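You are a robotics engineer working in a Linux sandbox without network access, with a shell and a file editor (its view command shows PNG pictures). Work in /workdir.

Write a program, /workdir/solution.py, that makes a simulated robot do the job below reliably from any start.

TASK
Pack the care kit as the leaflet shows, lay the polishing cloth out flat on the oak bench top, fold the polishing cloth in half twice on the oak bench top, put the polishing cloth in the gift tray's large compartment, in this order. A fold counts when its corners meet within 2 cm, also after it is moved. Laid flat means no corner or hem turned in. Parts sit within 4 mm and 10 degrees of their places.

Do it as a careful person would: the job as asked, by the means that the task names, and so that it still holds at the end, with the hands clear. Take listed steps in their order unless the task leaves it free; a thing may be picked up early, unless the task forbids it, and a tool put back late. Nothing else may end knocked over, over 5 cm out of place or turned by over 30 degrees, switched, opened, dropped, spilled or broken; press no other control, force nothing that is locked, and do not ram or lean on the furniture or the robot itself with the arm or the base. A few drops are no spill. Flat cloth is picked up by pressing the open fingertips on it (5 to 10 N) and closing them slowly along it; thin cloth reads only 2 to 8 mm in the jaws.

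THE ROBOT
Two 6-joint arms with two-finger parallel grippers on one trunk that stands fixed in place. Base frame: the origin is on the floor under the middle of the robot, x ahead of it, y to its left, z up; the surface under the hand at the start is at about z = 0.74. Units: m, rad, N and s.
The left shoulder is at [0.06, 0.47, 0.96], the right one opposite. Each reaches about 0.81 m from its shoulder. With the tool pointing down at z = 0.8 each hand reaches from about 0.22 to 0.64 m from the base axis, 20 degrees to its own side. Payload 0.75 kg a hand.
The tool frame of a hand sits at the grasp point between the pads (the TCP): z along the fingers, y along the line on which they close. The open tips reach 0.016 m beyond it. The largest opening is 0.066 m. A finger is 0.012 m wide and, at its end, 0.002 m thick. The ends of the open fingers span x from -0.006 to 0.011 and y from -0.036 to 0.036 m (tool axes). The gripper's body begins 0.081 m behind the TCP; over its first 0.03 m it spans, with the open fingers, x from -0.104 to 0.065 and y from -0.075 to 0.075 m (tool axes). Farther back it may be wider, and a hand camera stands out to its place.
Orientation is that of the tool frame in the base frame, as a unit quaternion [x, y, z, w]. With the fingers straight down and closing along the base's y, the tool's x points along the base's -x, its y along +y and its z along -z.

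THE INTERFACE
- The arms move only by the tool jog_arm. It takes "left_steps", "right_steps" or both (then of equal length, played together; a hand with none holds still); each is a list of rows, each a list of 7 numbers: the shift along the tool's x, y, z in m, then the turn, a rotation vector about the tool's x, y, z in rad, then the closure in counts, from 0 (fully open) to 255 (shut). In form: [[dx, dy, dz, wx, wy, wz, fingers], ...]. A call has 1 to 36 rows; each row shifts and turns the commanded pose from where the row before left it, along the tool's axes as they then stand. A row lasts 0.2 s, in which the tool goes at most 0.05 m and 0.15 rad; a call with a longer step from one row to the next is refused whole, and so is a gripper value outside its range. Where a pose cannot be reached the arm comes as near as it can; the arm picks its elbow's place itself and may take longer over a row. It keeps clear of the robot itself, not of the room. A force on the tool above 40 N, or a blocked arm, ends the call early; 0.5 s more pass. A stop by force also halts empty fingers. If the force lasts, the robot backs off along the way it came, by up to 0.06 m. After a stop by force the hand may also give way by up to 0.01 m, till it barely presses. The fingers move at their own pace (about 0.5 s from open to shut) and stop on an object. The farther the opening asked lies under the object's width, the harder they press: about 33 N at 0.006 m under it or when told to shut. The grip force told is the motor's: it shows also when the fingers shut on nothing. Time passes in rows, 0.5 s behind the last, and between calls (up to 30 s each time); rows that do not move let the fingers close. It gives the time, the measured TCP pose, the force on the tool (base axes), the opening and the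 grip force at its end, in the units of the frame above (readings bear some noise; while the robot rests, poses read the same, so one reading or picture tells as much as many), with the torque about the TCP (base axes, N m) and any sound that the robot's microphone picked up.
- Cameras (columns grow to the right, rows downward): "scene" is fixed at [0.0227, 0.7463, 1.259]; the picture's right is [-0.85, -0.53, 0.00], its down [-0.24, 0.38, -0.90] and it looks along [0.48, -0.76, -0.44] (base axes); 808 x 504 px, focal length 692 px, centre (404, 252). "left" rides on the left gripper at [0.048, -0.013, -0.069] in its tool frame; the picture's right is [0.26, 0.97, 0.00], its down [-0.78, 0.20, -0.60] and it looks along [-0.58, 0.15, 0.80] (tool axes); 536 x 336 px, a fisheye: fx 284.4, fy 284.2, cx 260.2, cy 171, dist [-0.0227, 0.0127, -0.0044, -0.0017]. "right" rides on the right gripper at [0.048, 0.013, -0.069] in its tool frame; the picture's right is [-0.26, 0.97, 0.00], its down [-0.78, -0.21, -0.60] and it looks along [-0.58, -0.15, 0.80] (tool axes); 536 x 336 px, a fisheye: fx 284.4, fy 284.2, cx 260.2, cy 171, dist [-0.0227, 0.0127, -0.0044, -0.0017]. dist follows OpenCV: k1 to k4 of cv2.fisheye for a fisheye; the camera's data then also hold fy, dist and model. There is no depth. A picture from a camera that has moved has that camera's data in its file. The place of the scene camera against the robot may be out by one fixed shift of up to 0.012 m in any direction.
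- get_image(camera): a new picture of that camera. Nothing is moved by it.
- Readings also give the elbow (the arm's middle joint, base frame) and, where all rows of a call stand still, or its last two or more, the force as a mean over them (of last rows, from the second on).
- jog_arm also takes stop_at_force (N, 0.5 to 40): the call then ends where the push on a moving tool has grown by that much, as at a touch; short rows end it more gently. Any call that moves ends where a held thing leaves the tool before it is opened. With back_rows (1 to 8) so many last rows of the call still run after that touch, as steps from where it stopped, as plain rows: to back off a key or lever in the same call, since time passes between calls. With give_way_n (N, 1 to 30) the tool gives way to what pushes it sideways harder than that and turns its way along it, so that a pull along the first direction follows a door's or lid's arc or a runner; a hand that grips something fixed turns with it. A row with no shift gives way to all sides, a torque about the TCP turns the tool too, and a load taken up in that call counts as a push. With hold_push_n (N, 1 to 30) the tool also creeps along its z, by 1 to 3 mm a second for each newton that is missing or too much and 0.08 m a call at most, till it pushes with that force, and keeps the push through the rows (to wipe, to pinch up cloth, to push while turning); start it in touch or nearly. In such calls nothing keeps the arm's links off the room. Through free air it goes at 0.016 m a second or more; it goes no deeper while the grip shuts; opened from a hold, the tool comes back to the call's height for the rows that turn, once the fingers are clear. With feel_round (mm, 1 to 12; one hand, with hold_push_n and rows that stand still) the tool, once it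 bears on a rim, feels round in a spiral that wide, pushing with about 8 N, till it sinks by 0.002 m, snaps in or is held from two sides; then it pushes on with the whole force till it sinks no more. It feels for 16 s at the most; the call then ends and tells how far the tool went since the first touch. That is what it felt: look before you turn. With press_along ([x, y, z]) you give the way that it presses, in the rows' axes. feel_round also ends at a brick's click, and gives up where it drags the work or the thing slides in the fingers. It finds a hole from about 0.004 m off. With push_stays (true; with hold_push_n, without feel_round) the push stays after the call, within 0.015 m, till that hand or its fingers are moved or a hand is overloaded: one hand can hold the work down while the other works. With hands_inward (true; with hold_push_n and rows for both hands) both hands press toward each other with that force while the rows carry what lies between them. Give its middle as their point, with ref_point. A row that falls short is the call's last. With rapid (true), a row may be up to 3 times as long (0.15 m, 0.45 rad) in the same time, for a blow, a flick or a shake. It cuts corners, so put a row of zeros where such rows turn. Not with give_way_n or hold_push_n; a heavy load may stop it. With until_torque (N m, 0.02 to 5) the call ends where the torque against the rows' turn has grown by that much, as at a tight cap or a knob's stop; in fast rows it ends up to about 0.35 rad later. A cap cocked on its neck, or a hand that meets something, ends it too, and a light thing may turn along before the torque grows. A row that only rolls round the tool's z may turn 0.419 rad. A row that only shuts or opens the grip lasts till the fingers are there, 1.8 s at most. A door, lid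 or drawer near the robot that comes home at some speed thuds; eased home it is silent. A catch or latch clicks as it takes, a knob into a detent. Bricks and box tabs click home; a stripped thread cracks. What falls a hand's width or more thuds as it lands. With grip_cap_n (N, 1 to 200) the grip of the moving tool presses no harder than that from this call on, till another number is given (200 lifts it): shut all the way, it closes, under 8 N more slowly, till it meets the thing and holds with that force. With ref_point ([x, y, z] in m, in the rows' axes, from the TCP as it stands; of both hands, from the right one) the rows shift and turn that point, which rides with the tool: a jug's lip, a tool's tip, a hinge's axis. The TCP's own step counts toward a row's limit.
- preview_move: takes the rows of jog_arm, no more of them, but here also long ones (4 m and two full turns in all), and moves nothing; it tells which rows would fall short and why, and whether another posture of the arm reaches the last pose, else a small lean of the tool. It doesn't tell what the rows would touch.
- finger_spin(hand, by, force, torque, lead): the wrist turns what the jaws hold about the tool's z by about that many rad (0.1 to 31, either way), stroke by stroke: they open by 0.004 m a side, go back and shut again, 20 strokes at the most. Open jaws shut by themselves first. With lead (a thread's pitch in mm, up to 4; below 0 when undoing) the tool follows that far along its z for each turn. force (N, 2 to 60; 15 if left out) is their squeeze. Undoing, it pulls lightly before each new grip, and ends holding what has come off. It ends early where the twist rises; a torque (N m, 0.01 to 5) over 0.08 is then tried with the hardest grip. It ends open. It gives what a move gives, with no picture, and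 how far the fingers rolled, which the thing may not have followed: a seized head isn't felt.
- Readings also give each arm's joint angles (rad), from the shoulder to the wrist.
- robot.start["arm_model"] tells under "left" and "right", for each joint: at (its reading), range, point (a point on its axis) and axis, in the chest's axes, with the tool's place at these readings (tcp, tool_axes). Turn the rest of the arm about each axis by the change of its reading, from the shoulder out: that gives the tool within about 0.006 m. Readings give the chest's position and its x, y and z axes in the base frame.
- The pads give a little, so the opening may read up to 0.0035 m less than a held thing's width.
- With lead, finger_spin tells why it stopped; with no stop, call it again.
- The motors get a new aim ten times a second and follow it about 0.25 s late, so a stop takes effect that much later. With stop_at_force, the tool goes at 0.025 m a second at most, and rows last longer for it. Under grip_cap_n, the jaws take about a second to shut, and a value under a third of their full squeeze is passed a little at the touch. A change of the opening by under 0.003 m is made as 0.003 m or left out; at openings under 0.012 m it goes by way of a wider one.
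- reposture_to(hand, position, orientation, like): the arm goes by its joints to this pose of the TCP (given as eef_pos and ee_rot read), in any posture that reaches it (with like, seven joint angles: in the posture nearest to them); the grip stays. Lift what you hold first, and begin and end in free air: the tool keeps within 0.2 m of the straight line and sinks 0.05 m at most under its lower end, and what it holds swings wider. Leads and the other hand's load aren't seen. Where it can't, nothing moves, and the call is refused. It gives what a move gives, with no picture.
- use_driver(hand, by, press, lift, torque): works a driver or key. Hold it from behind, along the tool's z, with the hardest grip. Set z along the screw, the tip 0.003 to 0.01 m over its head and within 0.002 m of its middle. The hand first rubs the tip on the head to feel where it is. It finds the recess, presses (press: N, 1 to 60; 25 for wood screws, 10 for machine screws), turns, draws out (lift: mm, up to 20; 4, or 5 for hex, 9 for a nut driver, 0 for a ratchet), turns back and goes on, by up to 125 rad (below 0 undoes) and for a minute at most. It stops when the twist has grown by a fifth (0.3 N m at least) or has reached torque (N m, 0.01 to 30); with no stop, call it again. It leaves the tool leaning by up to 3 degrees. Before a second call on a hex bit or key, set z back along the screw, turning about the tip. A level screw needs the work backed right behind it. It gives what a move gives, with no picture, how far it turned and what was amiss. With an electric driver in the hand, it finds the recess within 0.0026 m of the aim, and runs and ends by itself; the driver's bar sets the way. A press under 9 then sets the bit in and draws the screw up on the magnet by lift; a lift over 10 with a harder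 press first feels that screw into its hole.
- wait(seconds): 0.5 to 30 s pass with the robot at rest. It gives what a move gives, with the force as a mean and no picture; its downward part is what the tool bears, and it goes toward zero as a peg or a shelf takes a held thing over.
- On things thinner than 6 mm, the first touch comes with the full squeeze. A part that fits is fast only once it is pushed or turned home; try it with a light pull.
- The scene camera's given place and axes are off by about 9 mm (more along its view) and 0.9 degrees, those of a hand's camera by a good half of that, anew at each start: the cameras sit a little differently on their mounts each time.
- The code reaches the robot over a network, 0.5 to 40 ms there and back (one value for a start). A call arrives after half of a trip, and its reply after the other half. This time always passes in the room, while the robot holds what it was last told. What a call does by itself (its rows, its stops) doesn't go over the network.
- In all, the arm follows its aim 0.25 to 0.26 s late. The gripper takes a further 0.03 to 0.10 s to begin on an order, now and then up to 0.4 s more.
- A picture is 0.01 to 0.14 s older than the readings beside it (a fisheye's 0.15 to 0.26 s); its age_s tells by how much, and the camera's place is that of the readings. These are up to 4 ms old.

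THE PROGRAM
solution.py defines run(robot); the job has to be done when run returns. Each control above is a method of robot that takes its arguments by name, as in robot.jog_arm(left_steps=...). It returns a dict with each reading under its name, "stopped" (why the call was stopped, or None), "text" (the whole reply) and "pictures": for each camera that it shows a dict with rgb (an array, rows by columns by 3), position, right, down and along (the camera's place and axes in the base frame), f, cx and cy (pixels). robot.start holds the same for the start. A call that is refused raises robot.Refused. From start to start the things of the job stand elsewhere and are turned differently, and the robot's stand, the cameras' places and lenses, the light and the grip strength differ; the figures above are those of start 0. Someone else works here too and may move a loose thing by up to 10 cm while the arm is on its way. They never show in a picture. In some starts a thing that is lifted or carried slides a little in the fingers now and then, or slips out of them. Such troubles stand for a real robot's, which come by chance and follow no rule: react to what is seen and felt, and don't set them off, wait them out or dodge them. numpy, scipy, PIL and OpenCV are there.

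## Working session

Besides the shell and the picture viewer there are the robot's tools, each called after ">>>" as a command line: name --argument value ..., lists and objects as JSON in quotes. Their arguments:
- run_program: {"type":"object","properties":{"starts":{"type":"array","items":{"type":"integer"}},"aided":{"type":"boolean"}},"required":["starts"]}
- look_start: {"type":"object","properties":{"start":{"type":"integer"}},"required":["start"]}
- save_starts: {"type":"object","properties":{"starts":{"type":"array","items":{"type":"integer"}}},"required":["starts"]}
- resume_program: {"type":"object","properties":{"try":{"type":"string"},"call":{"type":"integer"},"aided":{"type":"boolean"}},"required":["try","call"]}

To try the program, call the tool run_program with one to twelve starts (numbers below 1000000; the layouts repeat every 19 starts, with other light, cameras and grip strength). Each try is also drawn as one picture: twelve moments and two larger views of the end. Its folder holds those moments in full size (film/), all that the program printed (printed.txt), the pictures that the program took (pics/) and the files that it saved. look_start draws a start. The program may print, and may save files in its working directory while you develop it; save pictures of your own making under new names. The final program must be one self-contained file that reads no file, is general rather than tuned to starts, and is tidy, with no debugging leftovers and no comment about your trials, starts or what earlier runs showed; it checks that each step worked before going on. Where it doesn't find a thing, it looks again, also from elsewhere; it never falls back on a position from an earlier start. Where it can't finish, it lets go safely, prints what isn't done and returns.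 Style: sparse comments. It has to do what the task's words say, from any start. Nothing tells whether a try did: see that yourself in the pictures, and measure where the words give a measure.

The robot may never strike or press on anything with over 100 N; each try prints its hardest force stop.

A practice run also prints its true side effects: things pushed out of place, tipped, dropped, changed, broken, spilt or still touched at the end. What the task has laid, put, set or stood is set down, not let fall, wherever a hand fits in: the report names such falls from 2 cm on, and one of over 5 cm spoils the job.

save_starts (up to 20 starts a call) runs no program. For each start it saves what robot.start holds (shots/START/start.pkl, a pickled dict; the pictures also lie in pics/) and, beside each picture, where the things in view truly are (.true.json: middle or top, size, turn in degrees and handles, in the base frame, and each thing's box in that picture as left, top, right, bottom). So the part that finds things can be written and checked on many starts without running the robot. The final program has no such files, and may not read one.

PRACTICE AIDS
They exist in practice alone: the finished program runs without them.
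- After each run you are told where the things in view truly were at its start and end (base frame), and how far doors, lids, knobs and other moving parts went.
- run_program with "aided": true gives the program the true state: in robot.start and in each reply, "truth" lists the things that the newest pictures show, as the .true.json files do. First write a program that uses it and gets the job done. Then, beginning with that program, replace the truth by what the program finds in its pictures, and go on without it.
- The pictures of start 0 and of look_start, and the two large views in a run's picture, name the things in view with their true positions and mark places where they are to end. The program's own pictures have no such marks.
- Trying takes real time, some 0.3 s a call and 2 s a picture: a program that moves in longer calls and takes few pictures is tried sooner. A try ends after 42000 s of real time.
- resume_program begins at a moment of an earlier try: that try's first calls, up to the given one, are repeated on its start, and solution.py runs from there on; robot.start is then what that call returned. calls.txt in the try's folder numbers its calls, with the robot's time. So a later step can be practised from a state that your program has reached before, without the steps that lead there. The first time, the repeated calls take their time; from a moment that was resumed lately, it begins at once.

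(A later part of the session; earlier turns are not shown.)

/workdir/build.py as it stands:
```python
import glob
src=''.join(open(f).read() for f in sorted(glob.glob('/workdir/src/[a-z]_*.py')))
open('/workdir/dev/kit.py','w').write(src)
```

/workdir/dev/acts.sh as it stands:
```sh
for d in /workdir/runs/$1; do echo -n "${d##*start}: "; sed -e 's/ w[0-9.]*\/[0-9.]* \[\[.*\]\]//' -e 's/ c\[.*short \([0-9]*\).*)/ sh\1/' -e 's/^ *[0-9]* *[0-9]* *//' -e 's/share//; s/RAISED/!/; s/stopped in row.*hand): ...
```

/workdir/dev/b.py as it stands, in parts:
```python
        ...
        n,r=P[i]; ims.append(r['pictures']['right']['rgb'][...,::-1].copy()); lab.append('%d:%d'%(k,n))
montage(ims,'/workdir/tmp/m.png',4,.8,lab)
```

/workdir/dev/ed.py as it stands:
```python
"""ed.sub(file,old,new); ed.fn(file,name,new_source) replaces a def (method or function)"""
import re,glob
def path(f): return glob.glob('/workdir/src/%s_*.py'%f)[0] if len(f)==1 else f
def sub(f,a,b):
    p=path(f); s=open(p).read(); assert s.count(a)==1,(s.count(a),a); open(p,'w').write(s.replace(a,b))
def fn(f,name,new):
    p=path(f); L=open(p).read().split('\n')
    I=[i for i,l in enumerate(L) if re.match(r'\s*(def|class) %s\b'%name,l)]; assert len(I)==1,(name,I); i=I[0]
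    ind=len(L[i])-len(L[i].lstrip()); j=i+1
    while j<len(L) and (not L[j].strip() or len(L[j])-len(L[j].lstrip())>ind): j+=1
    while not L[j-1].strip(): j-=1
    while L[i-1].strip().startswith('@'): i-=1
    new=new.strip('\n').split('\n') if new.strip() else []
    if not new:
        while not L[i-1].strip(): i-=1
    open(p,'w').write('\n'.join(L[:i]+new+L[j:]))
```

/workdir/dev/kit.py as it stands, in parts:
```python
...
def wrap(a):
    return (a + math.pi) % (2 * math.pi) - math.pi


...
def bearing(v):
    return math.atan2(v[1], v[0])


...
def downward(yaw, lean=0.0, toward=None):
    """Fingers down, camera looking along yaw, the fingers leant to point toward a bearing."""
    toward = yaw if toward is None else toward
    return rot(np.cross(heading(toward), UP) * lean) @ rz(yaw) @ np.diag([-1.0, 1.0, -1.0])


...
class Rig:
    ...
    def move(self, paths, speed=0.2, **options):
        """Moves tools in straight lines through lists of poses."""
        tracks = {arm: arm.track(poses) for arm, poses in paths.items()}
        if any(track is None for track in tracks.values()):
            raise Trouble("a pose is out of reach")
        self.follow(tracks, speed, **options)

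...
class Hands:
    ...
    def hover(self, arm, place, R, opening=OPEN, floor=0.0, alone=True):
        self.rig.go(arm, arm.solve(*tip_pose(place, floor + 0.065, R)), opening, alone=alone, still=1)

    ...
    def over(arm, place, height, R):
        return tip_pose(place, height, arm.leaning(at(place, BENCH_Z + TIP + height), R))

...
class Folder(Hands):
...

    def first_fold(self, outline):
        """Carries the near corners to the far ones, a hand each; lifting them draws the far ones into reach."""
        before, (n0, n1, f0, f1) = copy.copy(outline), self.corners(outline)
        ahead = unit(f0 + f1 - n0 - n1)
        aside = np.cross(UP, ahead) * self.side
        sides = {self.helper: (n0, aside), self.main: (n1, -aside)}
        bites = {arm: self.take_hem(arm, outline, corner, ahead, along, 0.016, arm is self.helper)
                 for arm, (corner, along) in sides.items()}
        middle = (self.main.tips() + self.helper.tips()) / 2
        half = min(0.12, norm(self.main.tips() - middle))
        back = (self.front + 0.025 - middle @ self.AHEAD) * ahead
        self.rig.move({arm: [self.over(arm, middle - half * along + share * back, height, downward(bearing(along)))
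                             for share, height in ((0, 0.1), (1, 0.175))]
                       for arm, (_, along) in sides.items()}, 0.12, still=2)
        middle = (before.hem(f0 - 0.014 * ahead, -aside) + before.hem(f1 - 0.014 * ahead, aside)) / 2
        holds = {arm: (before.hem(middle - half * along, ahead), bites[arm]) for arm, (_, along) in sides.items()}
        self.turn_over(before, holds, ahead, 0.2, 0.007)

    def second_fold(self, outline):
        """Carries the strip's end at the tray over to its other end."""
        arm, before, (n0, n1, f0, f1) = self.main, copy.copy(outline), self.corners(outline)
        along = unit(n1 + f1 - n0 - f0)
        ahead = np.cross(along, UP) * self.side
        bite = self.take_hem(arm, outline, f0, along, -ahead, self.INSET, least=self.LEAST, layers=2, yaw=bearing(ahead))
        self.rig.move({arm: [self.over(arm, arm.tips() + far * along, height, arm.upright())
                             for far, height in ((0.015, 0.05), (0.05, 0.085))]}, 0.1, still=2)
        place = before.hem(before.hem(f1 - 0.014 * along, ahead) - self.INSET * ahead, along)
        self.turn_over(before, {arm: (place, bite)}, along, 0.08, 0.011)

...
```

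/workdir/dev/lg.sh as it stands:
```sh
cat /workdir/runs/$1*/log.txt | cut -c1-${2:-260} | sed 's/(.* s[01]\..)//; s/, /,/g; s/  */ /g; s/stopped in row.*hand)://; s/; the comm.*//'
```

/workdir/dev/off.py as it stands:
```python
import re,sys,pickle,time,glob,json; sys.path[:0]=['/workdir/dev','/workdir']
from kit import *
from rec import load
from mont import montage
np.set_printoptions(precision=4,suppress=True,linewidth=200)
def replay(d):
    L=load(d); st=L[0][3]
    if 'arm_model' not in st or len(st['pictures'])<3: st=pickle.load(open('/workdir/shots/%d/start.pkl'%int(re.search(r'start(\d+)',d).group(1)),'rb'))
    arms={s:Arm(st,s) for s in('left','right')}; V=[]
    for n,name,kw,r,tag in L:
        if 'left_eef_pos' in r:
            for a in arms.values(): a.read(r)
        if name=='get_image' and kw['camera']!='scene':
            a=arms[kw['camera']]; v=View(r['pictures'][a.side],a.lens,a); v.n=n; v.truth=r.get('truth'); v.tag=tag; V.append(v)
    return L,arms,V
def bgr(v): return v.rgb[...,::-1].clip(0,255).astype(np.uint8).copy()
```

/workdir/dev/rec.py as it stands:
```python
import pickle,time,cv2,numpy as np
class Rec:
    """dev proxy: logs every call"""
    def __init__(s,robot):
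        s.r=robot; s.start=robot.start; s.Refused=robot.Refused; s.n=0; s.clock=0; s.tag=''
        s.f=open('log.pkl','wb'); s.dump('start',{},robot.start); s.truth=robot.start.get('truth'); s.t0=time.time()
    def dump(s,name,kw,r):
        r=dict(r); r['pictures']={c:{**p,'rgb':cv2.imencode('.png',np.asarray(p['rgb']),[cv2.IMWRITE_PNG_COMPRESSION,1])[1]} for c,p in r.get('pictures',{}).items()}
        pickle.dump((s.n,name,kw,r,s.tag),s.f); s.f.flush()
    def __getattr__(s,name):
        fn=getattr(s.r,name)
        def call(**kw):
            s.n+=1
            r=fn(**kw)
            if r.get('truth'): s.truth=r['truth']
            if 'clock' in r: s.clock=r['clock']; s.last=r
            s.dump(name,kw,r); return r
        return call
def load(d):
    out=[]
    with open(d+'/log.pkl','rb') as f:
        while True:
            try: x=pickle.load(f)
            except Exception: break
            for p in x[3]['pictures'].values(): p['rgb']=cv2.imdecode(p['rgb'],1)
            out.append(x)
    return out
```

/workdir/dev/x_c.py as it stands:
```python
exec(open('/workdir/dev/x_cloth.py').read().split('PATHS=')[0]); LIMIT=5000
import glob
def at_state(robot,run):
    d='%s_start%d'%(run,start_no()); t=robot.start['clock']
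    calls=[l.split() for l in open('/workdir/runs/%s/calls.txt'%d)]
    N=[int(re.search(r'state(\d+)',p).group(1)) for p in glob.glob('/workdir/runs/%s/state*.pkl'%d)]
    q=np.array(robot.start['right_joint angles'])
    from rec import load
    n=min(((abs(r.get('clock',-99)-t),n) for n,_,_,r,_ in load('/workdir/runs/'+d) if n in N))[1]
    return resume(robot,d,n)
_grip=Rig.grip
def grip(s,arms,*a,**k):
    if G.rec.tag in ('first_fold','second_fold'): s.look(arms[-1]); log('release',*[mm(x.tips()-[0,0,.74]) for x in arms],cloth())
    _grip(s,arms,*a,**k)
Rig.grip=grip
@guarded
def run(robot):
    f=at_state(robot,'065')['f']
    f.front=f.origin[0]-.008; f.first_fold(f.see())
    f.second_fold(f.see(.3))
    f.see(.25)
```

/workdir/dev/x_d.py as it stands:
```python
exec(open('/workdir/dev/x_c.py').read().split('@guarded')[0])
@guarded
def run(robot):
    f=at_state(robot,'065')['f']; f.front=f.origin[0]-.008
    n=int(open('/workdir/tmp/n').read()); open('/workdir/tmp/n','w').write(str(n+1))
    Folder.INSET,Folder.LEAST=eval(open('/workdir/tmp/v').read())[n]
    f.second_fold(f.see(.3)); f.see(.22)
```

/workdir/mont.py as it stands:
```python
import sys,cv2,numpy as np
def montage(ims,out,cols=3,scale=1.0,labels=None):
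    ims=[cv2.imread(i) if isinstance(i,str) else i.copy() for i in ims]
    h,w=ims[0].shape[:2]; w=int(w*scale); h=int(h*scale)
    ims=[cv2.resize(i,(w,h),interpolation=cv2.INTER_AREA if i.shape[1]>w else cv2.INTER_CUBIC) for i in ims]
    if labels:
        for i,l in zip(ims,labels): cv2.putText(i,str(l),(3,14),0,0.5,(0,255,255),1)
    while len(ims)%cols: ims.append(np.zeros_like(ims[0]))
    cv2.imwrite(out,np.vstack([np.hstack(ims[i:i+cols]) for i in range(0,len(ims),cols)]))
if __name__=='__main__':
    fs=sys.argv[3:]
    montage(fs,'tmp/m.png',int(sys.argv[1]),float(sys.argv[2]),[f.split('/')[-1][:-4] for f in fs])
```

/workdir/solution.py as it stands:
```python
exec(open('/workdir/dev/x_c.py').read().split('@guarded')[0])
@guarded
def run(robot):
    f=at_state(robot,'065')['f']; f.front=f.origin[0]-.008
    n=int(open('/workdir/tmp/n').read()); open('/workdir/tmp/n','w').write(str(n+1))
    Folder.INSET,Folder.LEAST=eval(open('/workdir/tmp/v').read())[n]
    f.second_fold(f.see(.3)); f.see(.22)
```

>>> resume_program --try "065_start1" --call 202 --aided true

```text
start 1: the program ran to its end; ended at 433 s after 29 calls; force stops 0; side effects: care basket was pushed out of place; picture: runs/073_start1/film.png
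truly, at the start (base frame, m): silver dip jar middle [0.44, 0.313, 0.769], turned 39.0 degrees; gem wash bottle middle [0.545, 0.292, 0.786], turned 25.0 degrees; rouge stick middle [0.502, 0.267, 0.78], turned -91.0 degrees; polish stick middle [0.381, 0.28, 0.78], turned 82.0 degrees; buffing block middle [0.295, 0.286, 0.771], turned -71.0 degrees; polishing cloth middle [0.577, -0.387, 0.759], its own corners [[0.698, -0.346, 0.781], [0.531, -0.275, 0.745], [0.455, -0.415, 0.745], [0.626, -0.478, 0.747]], 41% lying open; oak bench top top [0.645, 0.085, 0.74], turned -90.0 degrees; gift tray's large compartment top [0.396, 0.085, 0.745], turned -90.0 degrees; gift tray middle [0.43, 0.085, 0.753], turned -90.0 degrees; care goods board middle [0.435, 0.267, 0.744], turned -91.0 degrees; small basket middle [0.574, -0.384, 0.77], turned -119.0 degrees
truly, at the end (base frame, m): silver dip jar middle [0.44, 0.313, 0.769], turned 39.0 degrees; gem wash bottle middle [0.545, 0.292, 0.786], turned 25.0 degrees; rouge stick middle [0.502, 0.267, 0.78], turned -91.0 degrees; polish stick middle [0.381, 0.28, 0.78], turned 82.0 degrees; buffing block middle [0.295, 0.286, 0.771], turned -71.0 degrees; polishing cloth middle [0.412, -0.264, 0.747], its own corners [[0.48, -0.343, 0.741], [0.455, -0.322, 0.755], [0.465, -0.329, 0.753], [0.471, -0.345, 0.742]], 28% lying open; oak bench top top [0.645, 0.085, 0.74], turned -90.0 degrees; gift tray's large compartment top [0.396, 0.085, 0.745], turned -90.0 degrees; gift tray middle [0.43, 0.085, 0.753], turned -90.0 degrees; care goods board middle [0.435, 0.267, 0.744], turned -91.0 degrees; small basket middle [0.721, -0.478, 0.77], turned -90.0 degrees
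```

```bash
cd /workdir; sh dev/lg.sh '07[123]_start1' | grep -v "take_hem\|see@202"; cd dev; cat > last.py <<'EOF'
"""last.py pattern cols scale i j ..: pictures by index from the end of each run"""
from off import *
import glob
ims=[];lab=[]
for d in sorted(glob.glob('/workdir/runs/'+sys.argv[1])):
    P=[(n,c,p) for n,name,kw,r,tag in load(d) if name=='get_image' for c,p in r['pictures'].items()]
    for i in map(int,sys.argv[4:]):
        n,c,p=P[i]; ims.append(p['rgb'][...,::-1].copy()); lab.append('%s:%d'%(d.split('/')[-1].replace('start',''),n))
montage(ims,'/workdir/tmp/m.png',int(sys.argv[2]),float(sys.argv[3]),lab)
EOF
python3 last.py '07[123]_start1' 5 .65 -6 -5 -3 -2 -1
```

```text
 216 407 pinch right True 4.6 [20,8,-3]
 222 414 release [450,-298,15] [[485,-339,1],[468,-290,12],[476,-295,30],[477,-341,2]] 0.27
 225 424 second_fold@209 w24.8/20.3 [[486,-340,1],[466,-331,19],[475,-336,9],[478,-343,2]] 0.26
 231 433 see@225 share 0.25 c[417,-269] short 101 w24.8/65.9 [[486,-340,1],[466,-331,19],[475,-336,9],[478,-343,2]] 0.26
 216 405 pinch right True 4.1 [23,23,-7]
 222 413 release [430,-301,16] [[480,-343,1],[449,-276,10],[470,-285,22],[472,-345,2]] 0.25
 225 417 second_fold@209 w24.8/19.7 [[480,-343,1],[461,-340,25],[473,-351,11],[472,-346,2]] 0.26
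 231 425 see@225 share 0.24 c[416,-276] short 106 w24.8/65.6 [[480,-343,1],[461,-340,25],[473,-351,11],[472,-346,2]] 0.26
 216 411 pinch right True 3.0 [29,8,19]
 222 418 release [416,-293,14] [[478,-342,1],[445,-303,29],[458,-313,38],[469,-344,2]] 0.27
 225 424 second_fold@209 w24.8/19.7 [[478,-342,1],[453,-321,15],[463,-328,13],[469,-344,2]] 0.28
 231 432 see@225 share 0.26 c[413,-264] short 99 w24.8/65.9 [[478,-342,1],[453,-321,15],[463,-328,13],[469,-344,2]] 0.28
```

View /workdir/tmp/m.png

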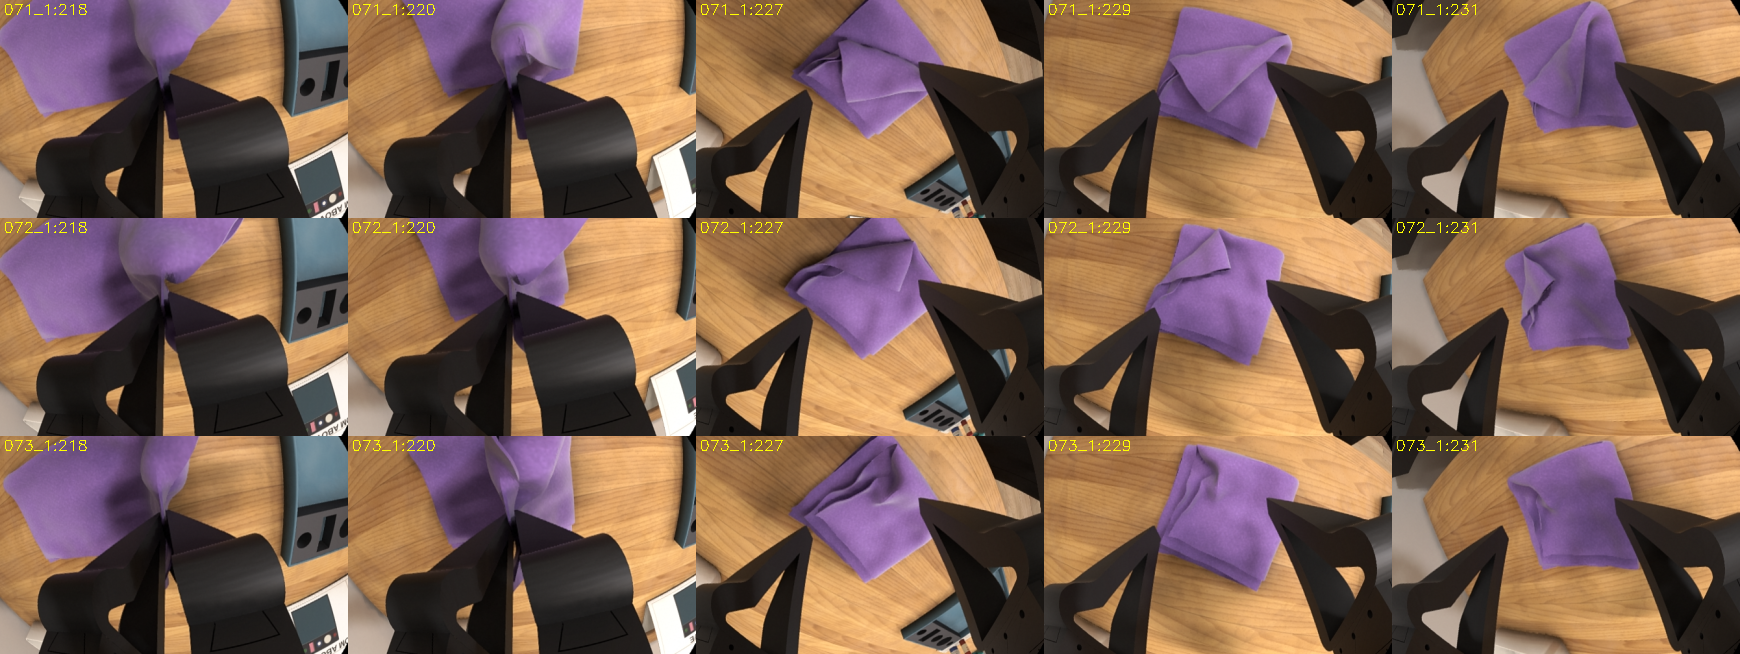

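```bash
cd /workdir/dev && cat > e.py <<'EOF'
from ed import *
sub('l','- self.INSET * ahead, along)','- (self.INSET - 0.01) * ahead, along)')
EOF
python3 e.py && cd .. && python3 build.py && cd dev; echo 0 > ../tmp/n; echo "[(.07,.03),(.082,.03),(.095,.03)]" > ../tmp/v
```

```text
(no output)
```

>>> resume_program --try "065_start1" --call 202 --aided true

```text
start 1: the program ran to its end; ended at 431 s after 29 calls; force stops 0; side effects: care basket was pushed out of place; picture: runs/074_start1/film.png
truly, at the start (base frame, m): silver dip jar middle [0.44, 0.313, 0.769], turned 39.0 degrees; gem wash bottle middle [0.545, 0.292, 0.786], turned 25.0 degrees; rouge stick middle [0.502, 0.267, 0.78], turned -91.0 degrees; polish stick middle [0.381, 0.28, 0.78], turned 82.0 degrees; buffing block middle [0.295, 0.286, 0.771], turned -71.0 degrees; polishing cloth middle [0.577, -0.387, 0.759], its own corners [[0.698, -0.346, 0.781], [0.531, -0.275, 0.745], [0.455, -0.415, 0.745], [0.626, -0.478, 0.747]], 41% lying open; oak bench top top [0.645, 0.085, 0.74], turned -90.0 degrees; gift tray's large compartment top [0.396, 0.085, 0.745], turned -90.0 degrees; gift tray middle [0.43, 0.085, 0.753], turned -90.0 degrees; care goods board middle [0.435, 0.267, 0.744], turned -91.0 degrees; small basket middle [0.574, -0.384, 0.77], turned -119.0 degrees
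truly, at the end (base frame, m): silver dip jar middle [0.44, 0.313, 0.769], turned 39.0 degrees; gem wash bottle middle [0.545, 0.292, 0.786], turned 25.0 degrees; rouge stick middle [0.502, 0.267, 0.78], turned -91.0 degrees; polish stick middle [0.381, 0.28, 0.78], turned 82.0 degrees; buffing block middle [0.295, 0.286, 0.771], turned -71.0 degrees; polishing cloth middle [0.411, -0.282, 0.747], its own corners [[0.48, -0.353, 0.741], [0.447, -0.341, 0.759], [0.473, -0.353, 0.757], [0.471, -0.356, 0.742]], 27% lying open; oak bench top top [0.645, 0.085, 0.74], turned -90.0 degrees; gift tray's large compartment top [0.396, 0.085, 0.745], turned -90.0 degrees; gift tray middle [0.43, 0.085, 0.753], turned -90.0 degrees; care goods board middle [0.435, 0.267, 0.744], turned -91.0 degrees; small basket middle [0.721, -0.478, 0.77], turned -90.0 degrees
```

>>> resume_program --try "065_start1" --call 202 --aided true

```text
start 1: the program ran to its end; ended at 431 s after 29 calls; force stops 0; side effects: care basket was pushed out of place; picture: runs/075_start1/film.png
truly, at the start (base frame, m): silver dip jar middle [0.44, 0.313, 0.769], turned 39.0 degrees; gem wash bottle middle [0.545, 0.292, 0.786], turned 25.0 degrees; rouge stick middle [0.502, 0.267, 0.78], turned -91.0 degrees; polish stick middle [0.381, 0.28, 0.78], turned 82.0 degrees; buffing block middle [0.295, 0.286, 0.771], turned -71.0 degrees; polishing cloth middle [0.577, -0.387, 0.759], its own corners [[0.698, -0.346, 0.781], [0.531, -0.275, 0.745], [0.455, -0.415, 0.745], [0.626, -0.478, 0.747]], 41% lying open; oak bench top top [0.645, 0.085, 0.74], turned -90.0 degrees; gift tray's large compartment top [0.396, 0.085, 0.745], turned -90.0 degrees; gift tray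 middle [0.43, 0.085, 0.753], turned -90.0 degrees; care goods board middle [0.435, 0.267, 0.744], turned -91.0 degrees; small basket middle [0.574, -0.384, 0.77], turned -119.0 degrees
truly, at the end (base frame, m): silver dip jar middle [0.44, 0.313, 0.769], turned 39.0 degrees; gem wash bottle middle [0.545, 0.292, 0.786], turned 25.0 degrees; rouge stick middle [0.502, 0.267, 0.78], turned -91.0 degrees; polish stick middle [0.381, 0.28, 0.78], turned 82.0 degrees; buffing block middle [0.295, 0.286, 0.771], turned -71.0 degrees; polishing cloth middle [0.414, -0.272, 0.747], its own corners [[0.482, -0.341, 0.741], [0.472, -0.335, 0.758], [0.474, -0.341, 0.752], [0.473, -0.343, 0.742]], 26% lying open; oak bench top top [0.645, 0.085, 0.74], turned -90.0 degrees; gift tray's large compartment top [0.396, 0.085, 0.745], turned -90.0 degrees; gift tray middle [0.43, 0.085, 0.753], turned -90.0 degrees; care goods board middle [0.435, 0.267, 0.744], turned -91.0 degrees; small basket middle [0.721, -0.478, 0.77], turned -90.0 degrees
```

>>> resume_program --try "065_start1" --call 202 --aided true

```text
start 1: the program ran to its end; ended at 431 s after 29 calls; force stops 0; side effects: care basket was pushed out of place; picture: runs/076_start1/film.png
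truly, at the start (base frame, m): silver dip jar middle [0.44, 0.313, 0.769], turned 39.0 degrees; gem wash bottle middle [0.545, 0.292, 0.786], turned 25.0 degrees; rouge stick middle [0.502, 0.267, 0.78], turned -91.0 degrees; polish stick middle [0.381, 0.28, 0.78], turned 82.0 degrees; buffing block middle [0.295, 0.286, 0.771], turned -71.0 degrees; polishing cloth middle [0.577, -0.387, 0.759], its own corners [[0.698, -0.346, 0.781], [0.531, -0.275, 0.745], [0.455, -0.415, 0.745], [0.626, -0.478, 0.747]], 41% lying open; oak bench top top [0.645, 0.085, 0.74], turned -90.0 degrees; gift tray's large compartment top [0.396, 0.085, 0.745], turned -90.0 degrees; gift tray middle [0.43, 0.085, 0.753], turned -90.0 degrees; care goods board middle [0.435, 0.267, 0.744], turned -91.0 degrees; small basket middle [0.574, -0.384, 0.77], turned -119.0 degrees
truly, at the end (base frame, m): silver dip jar middle [0.44, 0.313, 0.769], turned 39.0 degrees; gem wash bottle middle [0.545, 0.292, 0.786], turned 25.0 degrees; rouge stick middle [0.502, 0.267, 0.78], turned -91.0 degrees; polish stick middle [0.381, 0.28, 0.78], turned 82.0 degrees; buffing block middle [0.295, 0.286, 0.771], turned -71.0 degrees; polishing cloth middle [0.411, -0.273, 0.748], its own corners [[0.481, -0.338, 0.741], [0.448, -0.289, 0.782], [0.463, -0.346, 0.746], [0.473, -0.341, 0.742]], 27% lying open; oak bench top top [0.645, 0.085, 0.74], turned -90.0 degrees; gift tray's large compartment top [0.396, 0.085, 0.745], turned -90.0 degrees; gift tray middle [0.43, 0.085, 0.753], turned -90.0 degrees; care goods board middle [0.435, 0.267, 0.744], turned -91.0 degrees; small basket middle [0.721, -0.478, 0.77], turned -90.0 degrees
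```

```bash
cd /workdir; sh dev/lg.sh '07[456]_start1' | grep -v "take_hem\|see@"; cd dev; python3 last.py '07[456]_start1' 4 .65 -5 -3 -2 -1
```

```text
 216 410 pinch right True 8.1 [36,21,3]
 222 418 release [416,-302,15] [[478,-344,1],[439,-295,36],[455,-302,55],[469,-346,2]] 0.26
 225 422 second_fold@209 w24.8/20.0 [[478,-352,1],[445,-340,19],[471,-352,17],[469,-355,2]] 0.27
 216 405 pinch right True 3.5 [45,26,0]
 222 412 release [407,-296,15] [[480,-340,1],[448,-270,37],[463,-322,39],[471,-342,2]] 0.26
 225 422 second_fold@209 w24.8/20.3 [[480,-340,1],[470,-334,18],[472,-340,12],[471,-342,2]] 0.26
 216 410 pinch right True 3.0 [57,30,-14]
 222 417 release [393,-292,15] [[479,-337,1],[436,-252,12],[450,-337,14],[470,-339,2]] 0.26
 225 422 second_fold@209 w24.8/19.7 [[479,-337,1],[446,-288,42],[461,-345,6],[471,-340,2]] 0.27
```

View /workdir/tmp/m.png

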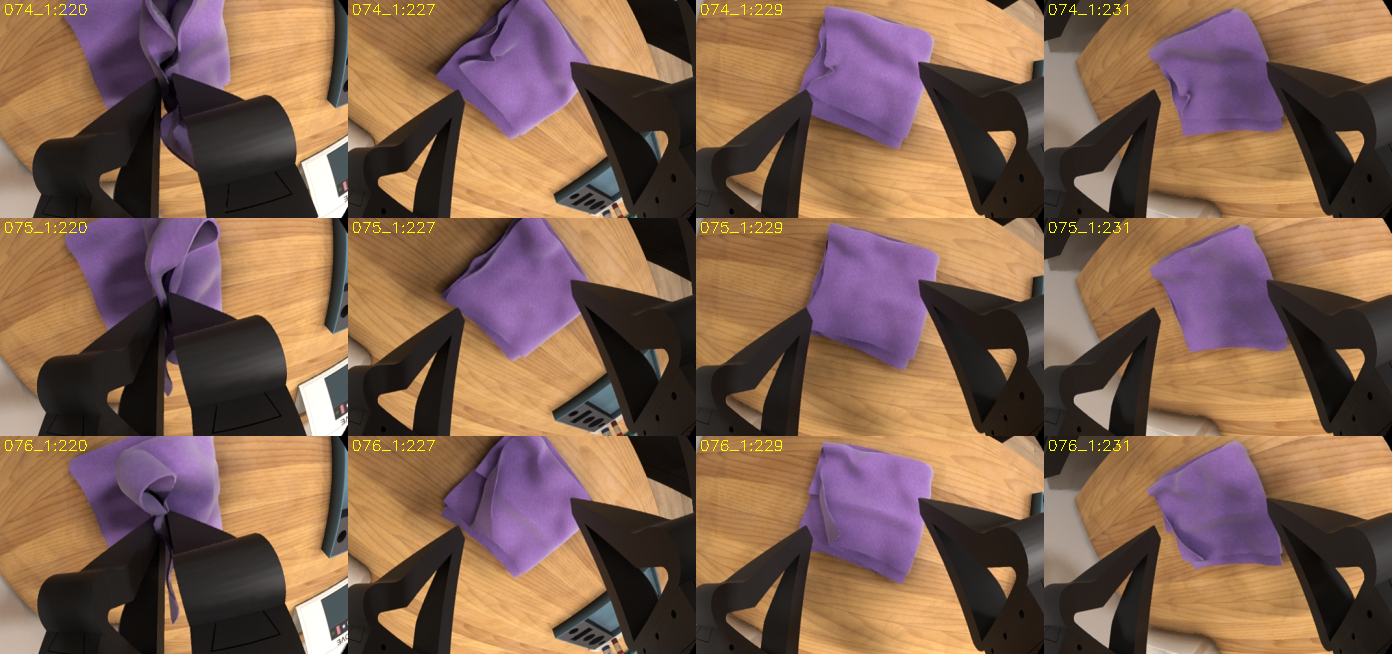

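```bash
cd /workdir/dev && cat > e.py <<'EOF'
from ed import *
sub('l','    def first_fold(self','''    def smooth(self, corner, way, height):
        """Brushes out over a corner just above the layers, which tips over a flap that stands up there."""
        arm, start, end = self.main, corner - 0.095 * way, corner + 0.015 * way
        R = downward(wrap(2 * bearing(way)) / 2)
        self.hover(arm, start, R, 0.02)
        self.rig.move({arm: [self.over(arm, place, height + rise, R) for place, rise in
                             ((start, 0.004), (start + 0.015 * way, 0), (end, 0), (end, 0.04))]}, 0.06)

    def first_fold(self''')
EOF
python3 e.py && cd .. && python3 build.py && cd dev; sed -i 's/    f.second_fold(f.see(.3)); f.see(.22)/    f.second_fold(f.see(.3)); o=f.see(.22)\n    for c in f.corners(o)[1::2]: f.smooth(c,unit(c-o.centre),.013); f.rig.look(f.main); log("comb",cloth())\n    f.see(.22)/' x_d.py; cp x_d.py ../solution.py; echo 0 > ../tmp/n; echo "[(.045,.03),(.07,.03),(.1,.03)]" > ../tmp/v; sh acts.sh '065_start6' 42;  sh acts.sh '065_start1[01]' 42
```

```text
6: see@0 0.45 sh73 0.40;see_basket@7 [522, -374] 2 0.40;see_basket@17 [436, -511] 1 0.41;pinch right True 2.7 [-58, 19, -24];see_basket@28 [436, -511] -0 0.45;draw_out@7 [436, -511] -0 0.45;see@30 0.40 sh134 0.45;see_basket@36 [436, -509] -0 0.45;see_basket@44 [719, -478] -0 0.45;see@48 0.40 sh135 0.45;pinch right True 3.1 [-27, 53, -22];take_hem@54 right 0.031 0.41;trail@61 0.43;see@66 0.39 sh118 0.43;pinch right True 3.1 [-45, -13, -8];take_hem@72 right 0.031 0.41;trail@79 0.52;see@84 0.49 sh91 0.52;pinch right True 2.7 [68, -9, -20];take_hem@90 right 0.031 0.48;trail@97 0.45;see@102 0.41 sh95 0.45;pinch right True 2.7 [-69, -19, -5];take_hem@108 right 0.031 0.42;trail@115 0.42;see@120 0.39 sh87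 0.42;pinch right True 4.3 [-69, 30, -6];take_hem@126 right 0.031 0.38;trail@133 0.39;see@138 0.36 sh92 0.39;pinch right True 2.7 [9, 26, -7];take_hem@144 right 0.031 0.37;trail@151 0.42;see@156 0.37 sh117 0.42;pinch right True 2.3 [-77, 5, -14];take_hem@162 right 0.031 0.39;trail@169 0.57;see@174 0.53 sh101 0.57;pinch right True 2.3 [0, -18, -18];take_hem@182 right 0.031 0.54;trail@189 0.36;see@194 0.33 sh115 0.36;pinch right True 2.3 [92, 4, -14];take_hem@200 right 0.031 0.34;trail@207 0.42;see@212 0.39 sh119 0.42;pinch right True 2.3 [10, -60, -7];take_hem@218 right 0.031 0.39;trail@225 0.48;see@230 0.45 sh143 0.48;turn@236 0.46;see@241 0.44 sh152 0.46;turn@247 0.48;see@252 0.46 sh154 0.48;pinch left True 2.0 [-9, 15, 1];take_hem@258 left 0.022 0.47;pinch right True 2.0 [-5, -25, -6];take_hem@266 right 0.022 0.46;release [250, -115, 14] [245, -343, 11] [[;lay@274 ! SystemError('time');open_out@236 ! SystemError('time');spread@0 ! SystemError('time');EXC SystemError('time') [('run', 30), ('sp;
10: see@0 0.45 sh76 0.40;see_basket@7 [585, -412] 23 0.40;see_basket@17 [444, -518] -0 0.41;pinch right True 3.4 [-66, 17, -22];see_basket@28 [444, -518] -0 0.45;draw_out@7 [444, -518] -0 0.45;see@30 0.41 sh128 0.45;see_basket@36 [444, -518] -0 0.45;see_basket@44 [722, -478] -0 0.45;see@48 0.41 sh130 0.45;pinch right True 2.6 [-12, 53, -21];take_hem@54 right 0.031 0.42;trail@61 0.47;see@66 0.43 sh101 0.47;pinch right True 2.2 [-3, 10, -6];take_hem@72 right 0.031 0.45;trail@79 0.56;see@84 0.52 sh95 0.56;pinch right True 1.9 [-2, -80, 0];take_hem@90 right 0.031 0.52;trail@97 0.37;see@102 0.32 sh120 0.37;pinch right True 2.2 [-5, 24, 18];take_hem@108 right 0.031 0.35;trail@115 0.56;see@120 0.52 sh96 0.56;pinch right True 2.4 [-7, -63, -4];take_hem@128 right 0.031 0.52;trail@135 0.42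;see@140 0.39 sh109 0.42;pinch right True 3.8 [-17, 14, -9];take_hem@146 right 0.031 0.40;trail@153 0.31;see@158 0.28 sh139 0.31;take_hem@164 ! Trouble('the cloth has move;open_out@164 ! Trouble('the cloth has move;recover@166 0.31;see@166 0.28 sh137 0.31;take_hem@172 ! Trouble('the cloth has move;open_out@172 ! Trouble('the cloth has move;recover@174 0.31;see@174 0.28 sh137 0.31;pinch right True 2.2 [-41, 30, -16];take_middle@180 0.31;trail@186 0.47;see@191 0.42 sh132 0.47;turn@197 0.49;see@202 0.46 sh130 0.49;turn@208 0.49;see@213 0.46 sh153 0.49;turn@219 0.49;see@224 0.46 sh130 0.49;turn@230 0.49;see@235 0.45 sh154 0.49;turn@241 0.49;see@246 0.45 sh152 0.49;turn@252 0.49;see@257 0.45 sh152 0.49;turn@263 0.49;see@268 0.45 sh153 0.49;turn@274 0.49;see@279 0.46 sh152 0.49;turn@285 0.49;open_out@197 ! SystemError('time');spread@0 ! SystemError('time');EXC SystemError('time') [('run', 30), ('sp;
11: see@0 0.43 sh76 0.41;see_basket@5 [658, -485] -22 0.41;see_basket@15 [441, -514] -0 0.41;pinch right True 3.1 [-75, 23, -22];see_basket@26 [441, -516] -0 0.37;draw_out@5 [441, -516] -0 0.37;see@28 0.33 sh117 0.37;see_basket@34 [441, -516] -0 0.37;see_basket@42 [718, -474] -0 0.37;see@46 0.33 sh117 0.37;pinch right True 2.0 [23, 44, -20];take_hem@52 right 0.031 0.34;trail@59 0.40;see@64 0.37 sh112 0.40;pinch right True 2.5 [53, -82, -4];take_hem@70 right 0.031 0.39;trail@77 0.53;see@82 0.51 sh96 0.53;pinch right True 2.0 [40, -61, -18];take_hem@88 right 0.031 0.50;trail@95 0.35;see@100 0.32 sh110 0.35;pinch right True 1.7 [-15, -6, -15];take_hem@106 right 0.031 0.33;trail@113 0.43;see@118 0.40 sh124 0.43;pinch right True 4.2 [41, 38, -4];take_hem@124 right 0.031 0.41;trail@131 0.34;see@136 0.32 sh109 0.34;turn@142 0.35;see@147 0.32 sh111 0.35;pinch left True 2.2 [-1, 10, 23];take_hem@153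 left 0.022 0.33;pinch right True 2.5 [28, -41, -5];take_hem@161 right 0.022 0.32;release [248, -117, 12] [244, -338, 12] [[;see@174 0.52 sh124 0.53;tow@183 0.54;lay@169 0.54;see@188 0.51 sh159 0.54;turn@194 0.54;see@199 0.50 sh158 0.54;turn@205 0.54;see@210 0.51 sh160 0.54;pinch left True 2.5 [-9, 15, -3];take_hem@216 left 0.022 0.53;pinch right True 2.2 [16, -24, 10];take_hem@224 right 0.022 0.51;release [245, -113, 6] [244, -334, 13] [[2;see@237 0.93 sh33 0.97;tow@246 0.97;lay@232 0.97;see@251 0.92 sh36 0.97;tow@259 0.98;see@264 0.92 sh31 0.98;tow@270 0.97;spread@0 ! SystemError('time');EXC SystemError('time') [('run', 30), ('sp;
```

>>> resume_program --try "065_start1" --call 202 --aided true

```text
start 1: the program ran to its end; ended at 452 s after 41 calls; force stops 0; side effects: care basket was pushed out of place; picture: runs/077_start1/film.png
truly, at the start (base frame, m): silver dip jar middle [0.44, 0.313, 0.769], turned 39.0 degrees; gem wash bottle middle [0.545, 0.292, 0.786], turned 25.0 degrees; rouge stick middle [0.502, 0.267, 0.78], turned -91.0 degrees; polish stick middle [0.381, 0.28, 0.78], turned 82.0 degrees; buffing block middle [0.295, 0.286, 0.771], turned -71.0 degrees; polishing cloth middle [0.577, -0.387, 0.759], its own corners [[0.698, -0.346, 0.781], [0.531, -0.275, 0.745], [0.455, -0.415, 0.745], [0.626, -0.478, 0.747]], 41% lying open; oak bench top top [0.645, 0.085, 0.74], turned -90.0 degrees; gift tray's large compartment top [0.396, 0.085, 0.745], turned -90.0 degrees; gift tray middle [0.43, 0.085, 0.753], turned -90.0 degrees; care goods board middle [0.435, 0.267, 0.744], turned -91.0 degrees; small basket middle [0.574, -0.384, 0.77], turned -119.0 degrees
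truly, at the end (base frame, m): silver dip jar middle [0.44, 0.313, 0.769], turned 39.0 degrees; gem wash bottle middle [0.545, 0.292, 0.786], turned 25.0 degrees; rouge stick middle [0.502, 0.267, 0.78], turned -91.0 degrees; polish stick middle [0.381, 0.28, 0.78], turned 82.0 degrees; buffing block middle [0.295, 0.286, 0.771], turned -71.0 degrees; polishing cloth middle [0.419, -0.278, 0.747], its own corners [[0.486, -0.344, 0.741], [0.479, -0.341, 0.755], [0.489, -0.342, 0.747], [0.478, -0.348, 0.742]], 27% lying open; oak bench top top [0.645, 0.085, 0.74], turned -90.0 degrees; gift tray's large compartment top [0.396, 0.085, 0.745], turned -90.0 degrees; gift tray middle [0.43, 0.085, 0.753], turned -90.0 degrees; care goods board middle [0.435, 0.267, 0.744], turned -91.0 degrees; small basket middle [0.721, -0.478, 0.77], turned -90.0 degrees
```

>>> resume_program --try "065_start1" --call 202 --aided true

```text
start 1: the program ran to its end; ended at 456 s after 41 calls; force stops 0; side effects: care basket was pushed out of place; picture: runs/078_start1/film.png
truly, at the start (base frame, m): silver dip jar middle [0.44, 0.313, 0.769], turned 39.0 degrees; gem wash bottle middle [0.545, 0.292, 0.786], turned 25.0 degrees; rouge stick middle [0.502, 0.267, 0.78], turned -91.0 degrees; polish stick middle [0.381, 0.28, 0.78], turned 82.0 degrees; buffing block middle [0.295, 0.286, 0.771], turned -71.0 degrees; polishing cloth middle [0.577, -0.387, 0.759], its own corners [[0.698, -0.346, 0.781], [0.531, -0.275, 0.745], [0.455, -0.415, 0.745], [0.626, -0.478, 0.747]], 41% lying open; oak bench top top [0.645, 0.085, 0.74], turned -90.0 degrees; gift tray's large compartment top [0.396, 0.085, 0.745], turned -90.0 degrees; gift tray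 middle [0.43, 0.085, 0.753], turned -90.0 degrees; care goods board middle [0.435, 0.267, 0.744], turned -91.0 degrees; small basket middle [0.574, -0.384, 0.77], turned -119.0 degrees
truly, at the end (base frame, m): silver dip jar middle [0.44, 0.313, 0.769], turned 39.0 degrees; gem wash bottle middle [0.545, 0.292, 0.786], turned 25.0 degrees; rouge stick middle [0.502, 0.267, 0.78], turned -91.0 degrees; polish stick middle [0.381, 0.28, 0.78], turned 82.0 degrees; buffing block middle [0.295, 0.286, 0.771], turned -71.0 degrees; polishing cloth middle [0.416, -0.276, 0.746], its own corners [[0.483, -0.338, 0.741], [0.476, -0.336, 0.75], [0.488, -0.344, 0.746], [0.475, -0.342, 0.743]], 28% lying open; oak bench top top [0.645, 0.085, 0.74], turned -90.0 degrees; gift tray's large compartment top [0.396, 0.085, 0.745], turned -90.0 degrees; gift tray middle [0.43, 0.085, 0.753], turned -90.0 degrees; care goods board middle [0.435, 0.267, 0.744], turned -91.0 degrees; small basket middle [0.721, -0.478, 0.77], turned -90.0 degrees
```

>>> resume_program --try "065_start1" --call 202 --aided true

```text
start 1: the program ran to its end; ended at 453 s after 41 calls; force stops 0; side effects: care basket was pushed out of place; picture: runs/079_start1/film.png
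truly, at the start (base frame, m): silver dip jar middle [0.44, 0.313, 0.769], turned 39.0 degrees; gem wash bottle middle [0.545, 0.292, 0.786], turned 25.0 degrees; rouge stick middle [0.502, 0.267, 0.78], turned -91.0 degrees; polish stick middle [0.381, 0.28, 0.78], turned 82.0 degrees; buffing block middle [0.295, 0.286, 0.771], turned -71.0 degrees; polishing cloth middle [0.577, -0.387, 0.759], its own corners [[0.698, -0.346, 0.781], [0.531, -0.275, 0.745], [0.455, -0.415, 0.745], [0.626, -0.478, 0.747]], 41% lying open; oak bench top top [0.645, 0.085, 0.74], turned -90.0 degrees; gift tray's large compartment top [0.396, 0.085, 0.745], turned -90.0 degrees; gift tray middle [0.43, 0.085, 0.753], turned -90.0 degrees; care goods board middle [0.435, 0.267, 0.744], turned -91.0 degrees; small basket middle [0.574, -0.384, 0.77], turned -119.0 degrees
truly, at the end (base frame, m): silver dip jar middle [0.44, 0.313, 0.769], turned 39.0 degrees; gem wash bottle middle [0.545, 0.292, 0.786], turned 25.0 degrees; rouge stick middle [0.502, 0.267, 0.78], turned -91.0 degrees; polish stick middle [0.381, 0.28, 0.78], turned 82.0 degrees; buffing block middle [0.295, 0.286, 0.771], turned -71.0 degrees; polishing cloth middle [0.406, -0.262, 0.746], its own corners [[0.473, -0.34, 0.741], [0.377, -0.237, 0.757], [0.469, -0.334, 0.749], [0.465, -0.341, 0.742]], 27% lying open; oak bench top top [0.645, 0.085, 0.74], turned -90.0 degrees; gift tray's large compartment top [0.396, 0.085, 0.745], turned -90.0 degrees; gift tray middle [0.43, 0.085, 0.753], turned -90.0 degrees; care goods board middle [0.435, 0.267, 0.744], turned -91.0 degrees; small basket middle [0.721, -0.478, 0.77], turned -90.0 degrees
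```

```bash
cd /workdir; sh dev/lg.sh '07[789]_start1' | grep -v "take_hem\|see@\|release"; cd dev; python3 last.py '07[789]_start1' 4 .65 -8 -7 -3 -2
```

```text
 216 405 pinch right True 4.9 [25,19,3]
 225 417 second_fold@209 w24.8/19.7 [[482,-343,1],[474,-341,13],[485,-340,8],[474,-346,2]] 0.27
 234 433 comb [[484,-343,1],[476,-340,16],[487,-340,8],[476,-347,2]] 0.27
 237 441 comb [[484,-343,1],[477,-340,15],[487,-341,7],[476,-347,2]] 0.27
 216 404 pinch right True 2.7 [36,24,2]
 225 421 second_fold@209 w24.8/20.3 [[481,-337,1],[473,-335,11],[486,-343,8],[472,-341,3]] 0.28
 234 438 comb [[481,-337,1],[473,-335,11],[486,-343,7],[472,-341,3]] 0.28
 237 446 comb [[481,-337,1],[474,-335,10],[486,-343,6],[473,-341,3]] 0.28
 216 406 pinch right True 2.7 [64,30,-13]
 225 418 second_fold@209 w24.8/19.4 [[471,-339,1],[369,-239,20],[467,-333,12],[463,-340,2]] 0.27
 234 434 comb [[471,-339,1],[369,-239,20],[467,-333,11],[463,-340,2]] 0.27
 237 442 comb [[471,-339,1],[375,-236,17],[467,-333,9],[463,-340,2]] 0.27
```

View /workdir/tmp/m.png

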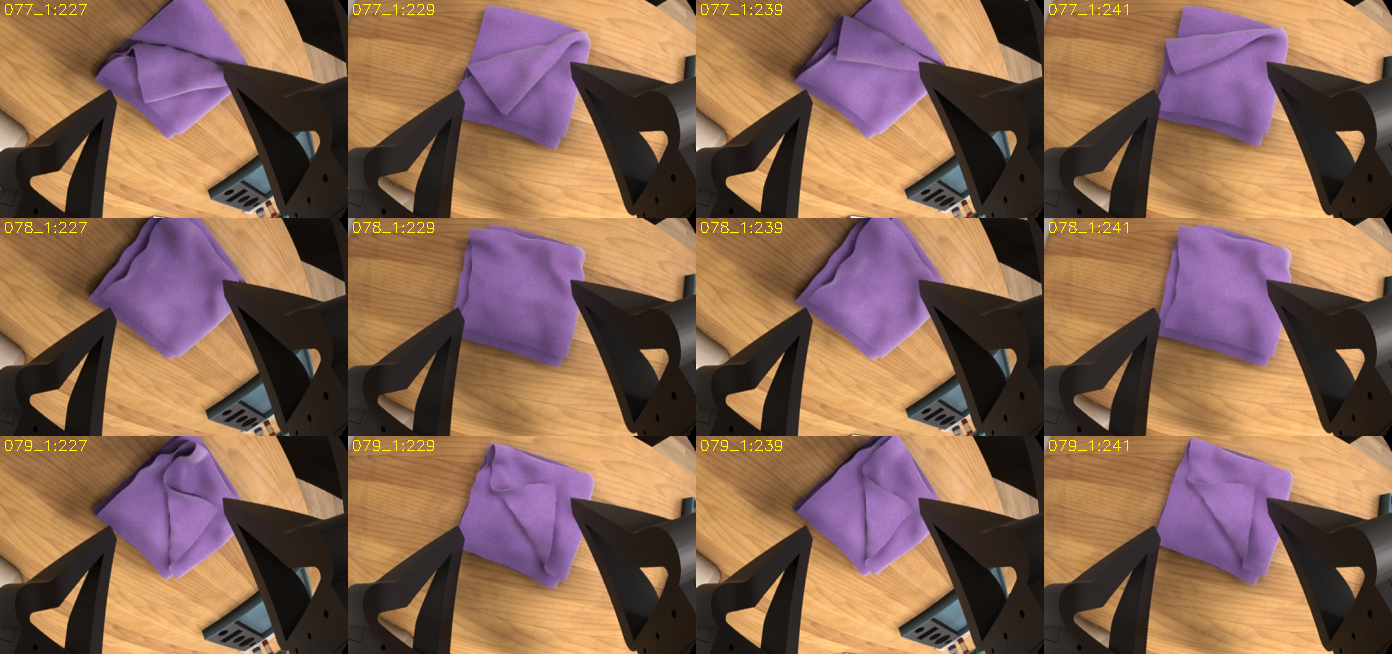

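```bash
cd /workdir; A=""; for k in 0 1 2 3 4 5 9 10 11 6 7 8; do n=$(grep "see@" runs/065_start$k/log.txt | sed -n 3p | grep -o "see@[0-9]*" | cut -c5-); A="$A 065_$k:$n"; echo -n "$k: "; sed '/spread@/q' runs/065_start$k/log.txt | grep -E " (draw_out|trail|lay|turn|tow)@" | awk '{sub(/@.*/,"",$3); printf "%s%s ",$3,substr($NF,2)}'; echo; done; cd dev; cat sees.py | head -20; python3 sees.py 6 $A
```

```text
0: draw_out.48 turn.51 tow.71 lay.71 tow.71 tow.89 tow.91 tow.91 tow.92 tow.92 tow.00 lay.00 tow.00 
1: draw_out.48 turn.48 tow.67 lay.67 tow.83 lay.83 tow.83 tow.98 tow.99 
2: draw_out.42 trail.46 trail.38 turn.42 turn.41 turn.41 tow.97 lay.97 tow.96 
3: draw_out.44 trail.45 turn.53 tow.46 lay.46 trail.38 trail.58 turn.56 turn.56 turn.57 turn.57 tow.94 lay.94 tow.98 tow.98 
4: draw_out.41 trail.50 trail.44 turn.46 tow.82 lay.82 tow.83 tow.93 tow.93 tow.99 tow.99 
5: draw_out.40 trail.49 turn.48 tow.96 lay.96 tow.99 tow.00 
9: draw_out.41 trail.48 turn.47 trail.29 turn.30 tow.96 lay.96 tow.99 
10: draw_out.45 trail.47 trail.56 trail.37 trail.56 trail.42 trail.31 trail.47 turn.49 turn.49 turn.49 turn.49 turn.49 turn.49 turn.49 turn.49 turn.49 
11: draw_out.37 trail.40 trail.53 trail.35 trail.43 trail.34 turn.35 tow.54 lay.54 turn.54 turn.54 tow.97 lay.97 tow.98 tow.97 
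6: draw_out.45 trail.43 trail.52 trail.45 trail.42 trail.39 trail.42 trail.57 trail.36 trail.42 trail.48 turn.46 turn.48 layystemError('time') 
7: draw_out.44 trail.46 trail.41 trail.46 turn.47 tow.97 lay.97 tow.99 
8: draw_out.42 turn.44 tow.86 lay.86 tow.85 tow.98 turn.99 
"""sees.py cols run:first:count ... : plan views of the cloth at each see"""
from off import *
import re,tracer
ims=[];lab=[]; cols=int(sys.argv[1]); W=1500
for spec in sys.argv[2:]:
  pat,a,n=spec.split(':'); a=list(map(int,a.split(','))); n=int(n)
  for d in sorted(glob.glob('/workdir/runs/'+pat.replace('_','_start'))):
    L,arms,V=replay(d)
    ctx=tracer.U(open(sorted(glob.glob(d+'/state*.pkl'),key=len)[-1],'rb')).load(); off=ctx[1]; f=ctx[0]['f']
    for x in f.rig.arms: arms[x.side].errors=x.errors
    plan=Plan(f.spot(-.04,.42)[:2],f.spot(.4,-.02)[:2],.44*cols/W)
    M=[m for m in (re.match(r'\s*(\d+)\s+\d+\s+see@(\d+)',l) for l in open(d+'/log.txt')) if m]
    for m in [m for x in a for m in [m for m in M if int(m.group(2))>=x][:n]]:
            vs=[v for v in V if int(m.group(2))<v.n<=int(m.group(1))]; im=np.zeros(plan.shape+(3,))
            if not vs: continue
            for v in vs+[vs[min(1,len(vs)-1)]]:
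                v.update(); c,s=plan.lay(v,.742); im[s]=c[s]
            im=(255*(im.clip(0,230)/230)**.8)[...,::-1].astype(np.uint8).copy()
            for t in v.truth or []:
                if t['name']=='polishing cloth':Traceback (most recent call last):
  File "/workdir/dev/sees.py", line 6, in <module>
    pat,a,n=spec.split(':'); a=list(map(int,a.split(','))); n=int(n)
    ^^^^^^^
ValueError: not enough values to unpack (expected 3, got 2)
```

View /workdir/tmp/m.png

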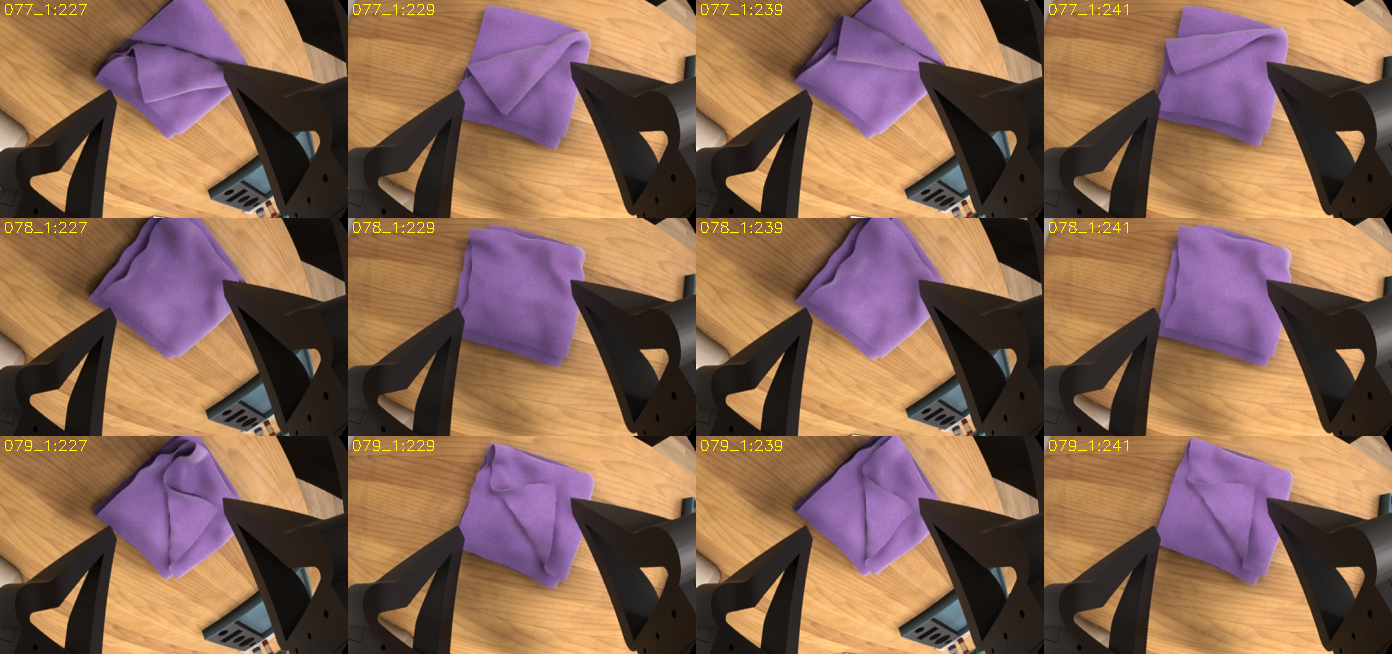

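```bash
cd /workdir; A=""; for k in 0 1 2 3 4 5 9 10 11 6 7 8; do n=$(grep "see@" runs/065_start$k/log.txt | sed -n 3p | grep -o "see@[0-9]*" | cut -c5-); A="$A 065_$k:$n:1"; done; cd dev; python3 sees.py 6 $A 065_6:66:6 065_10:191:6
```

```text
(no output)
```

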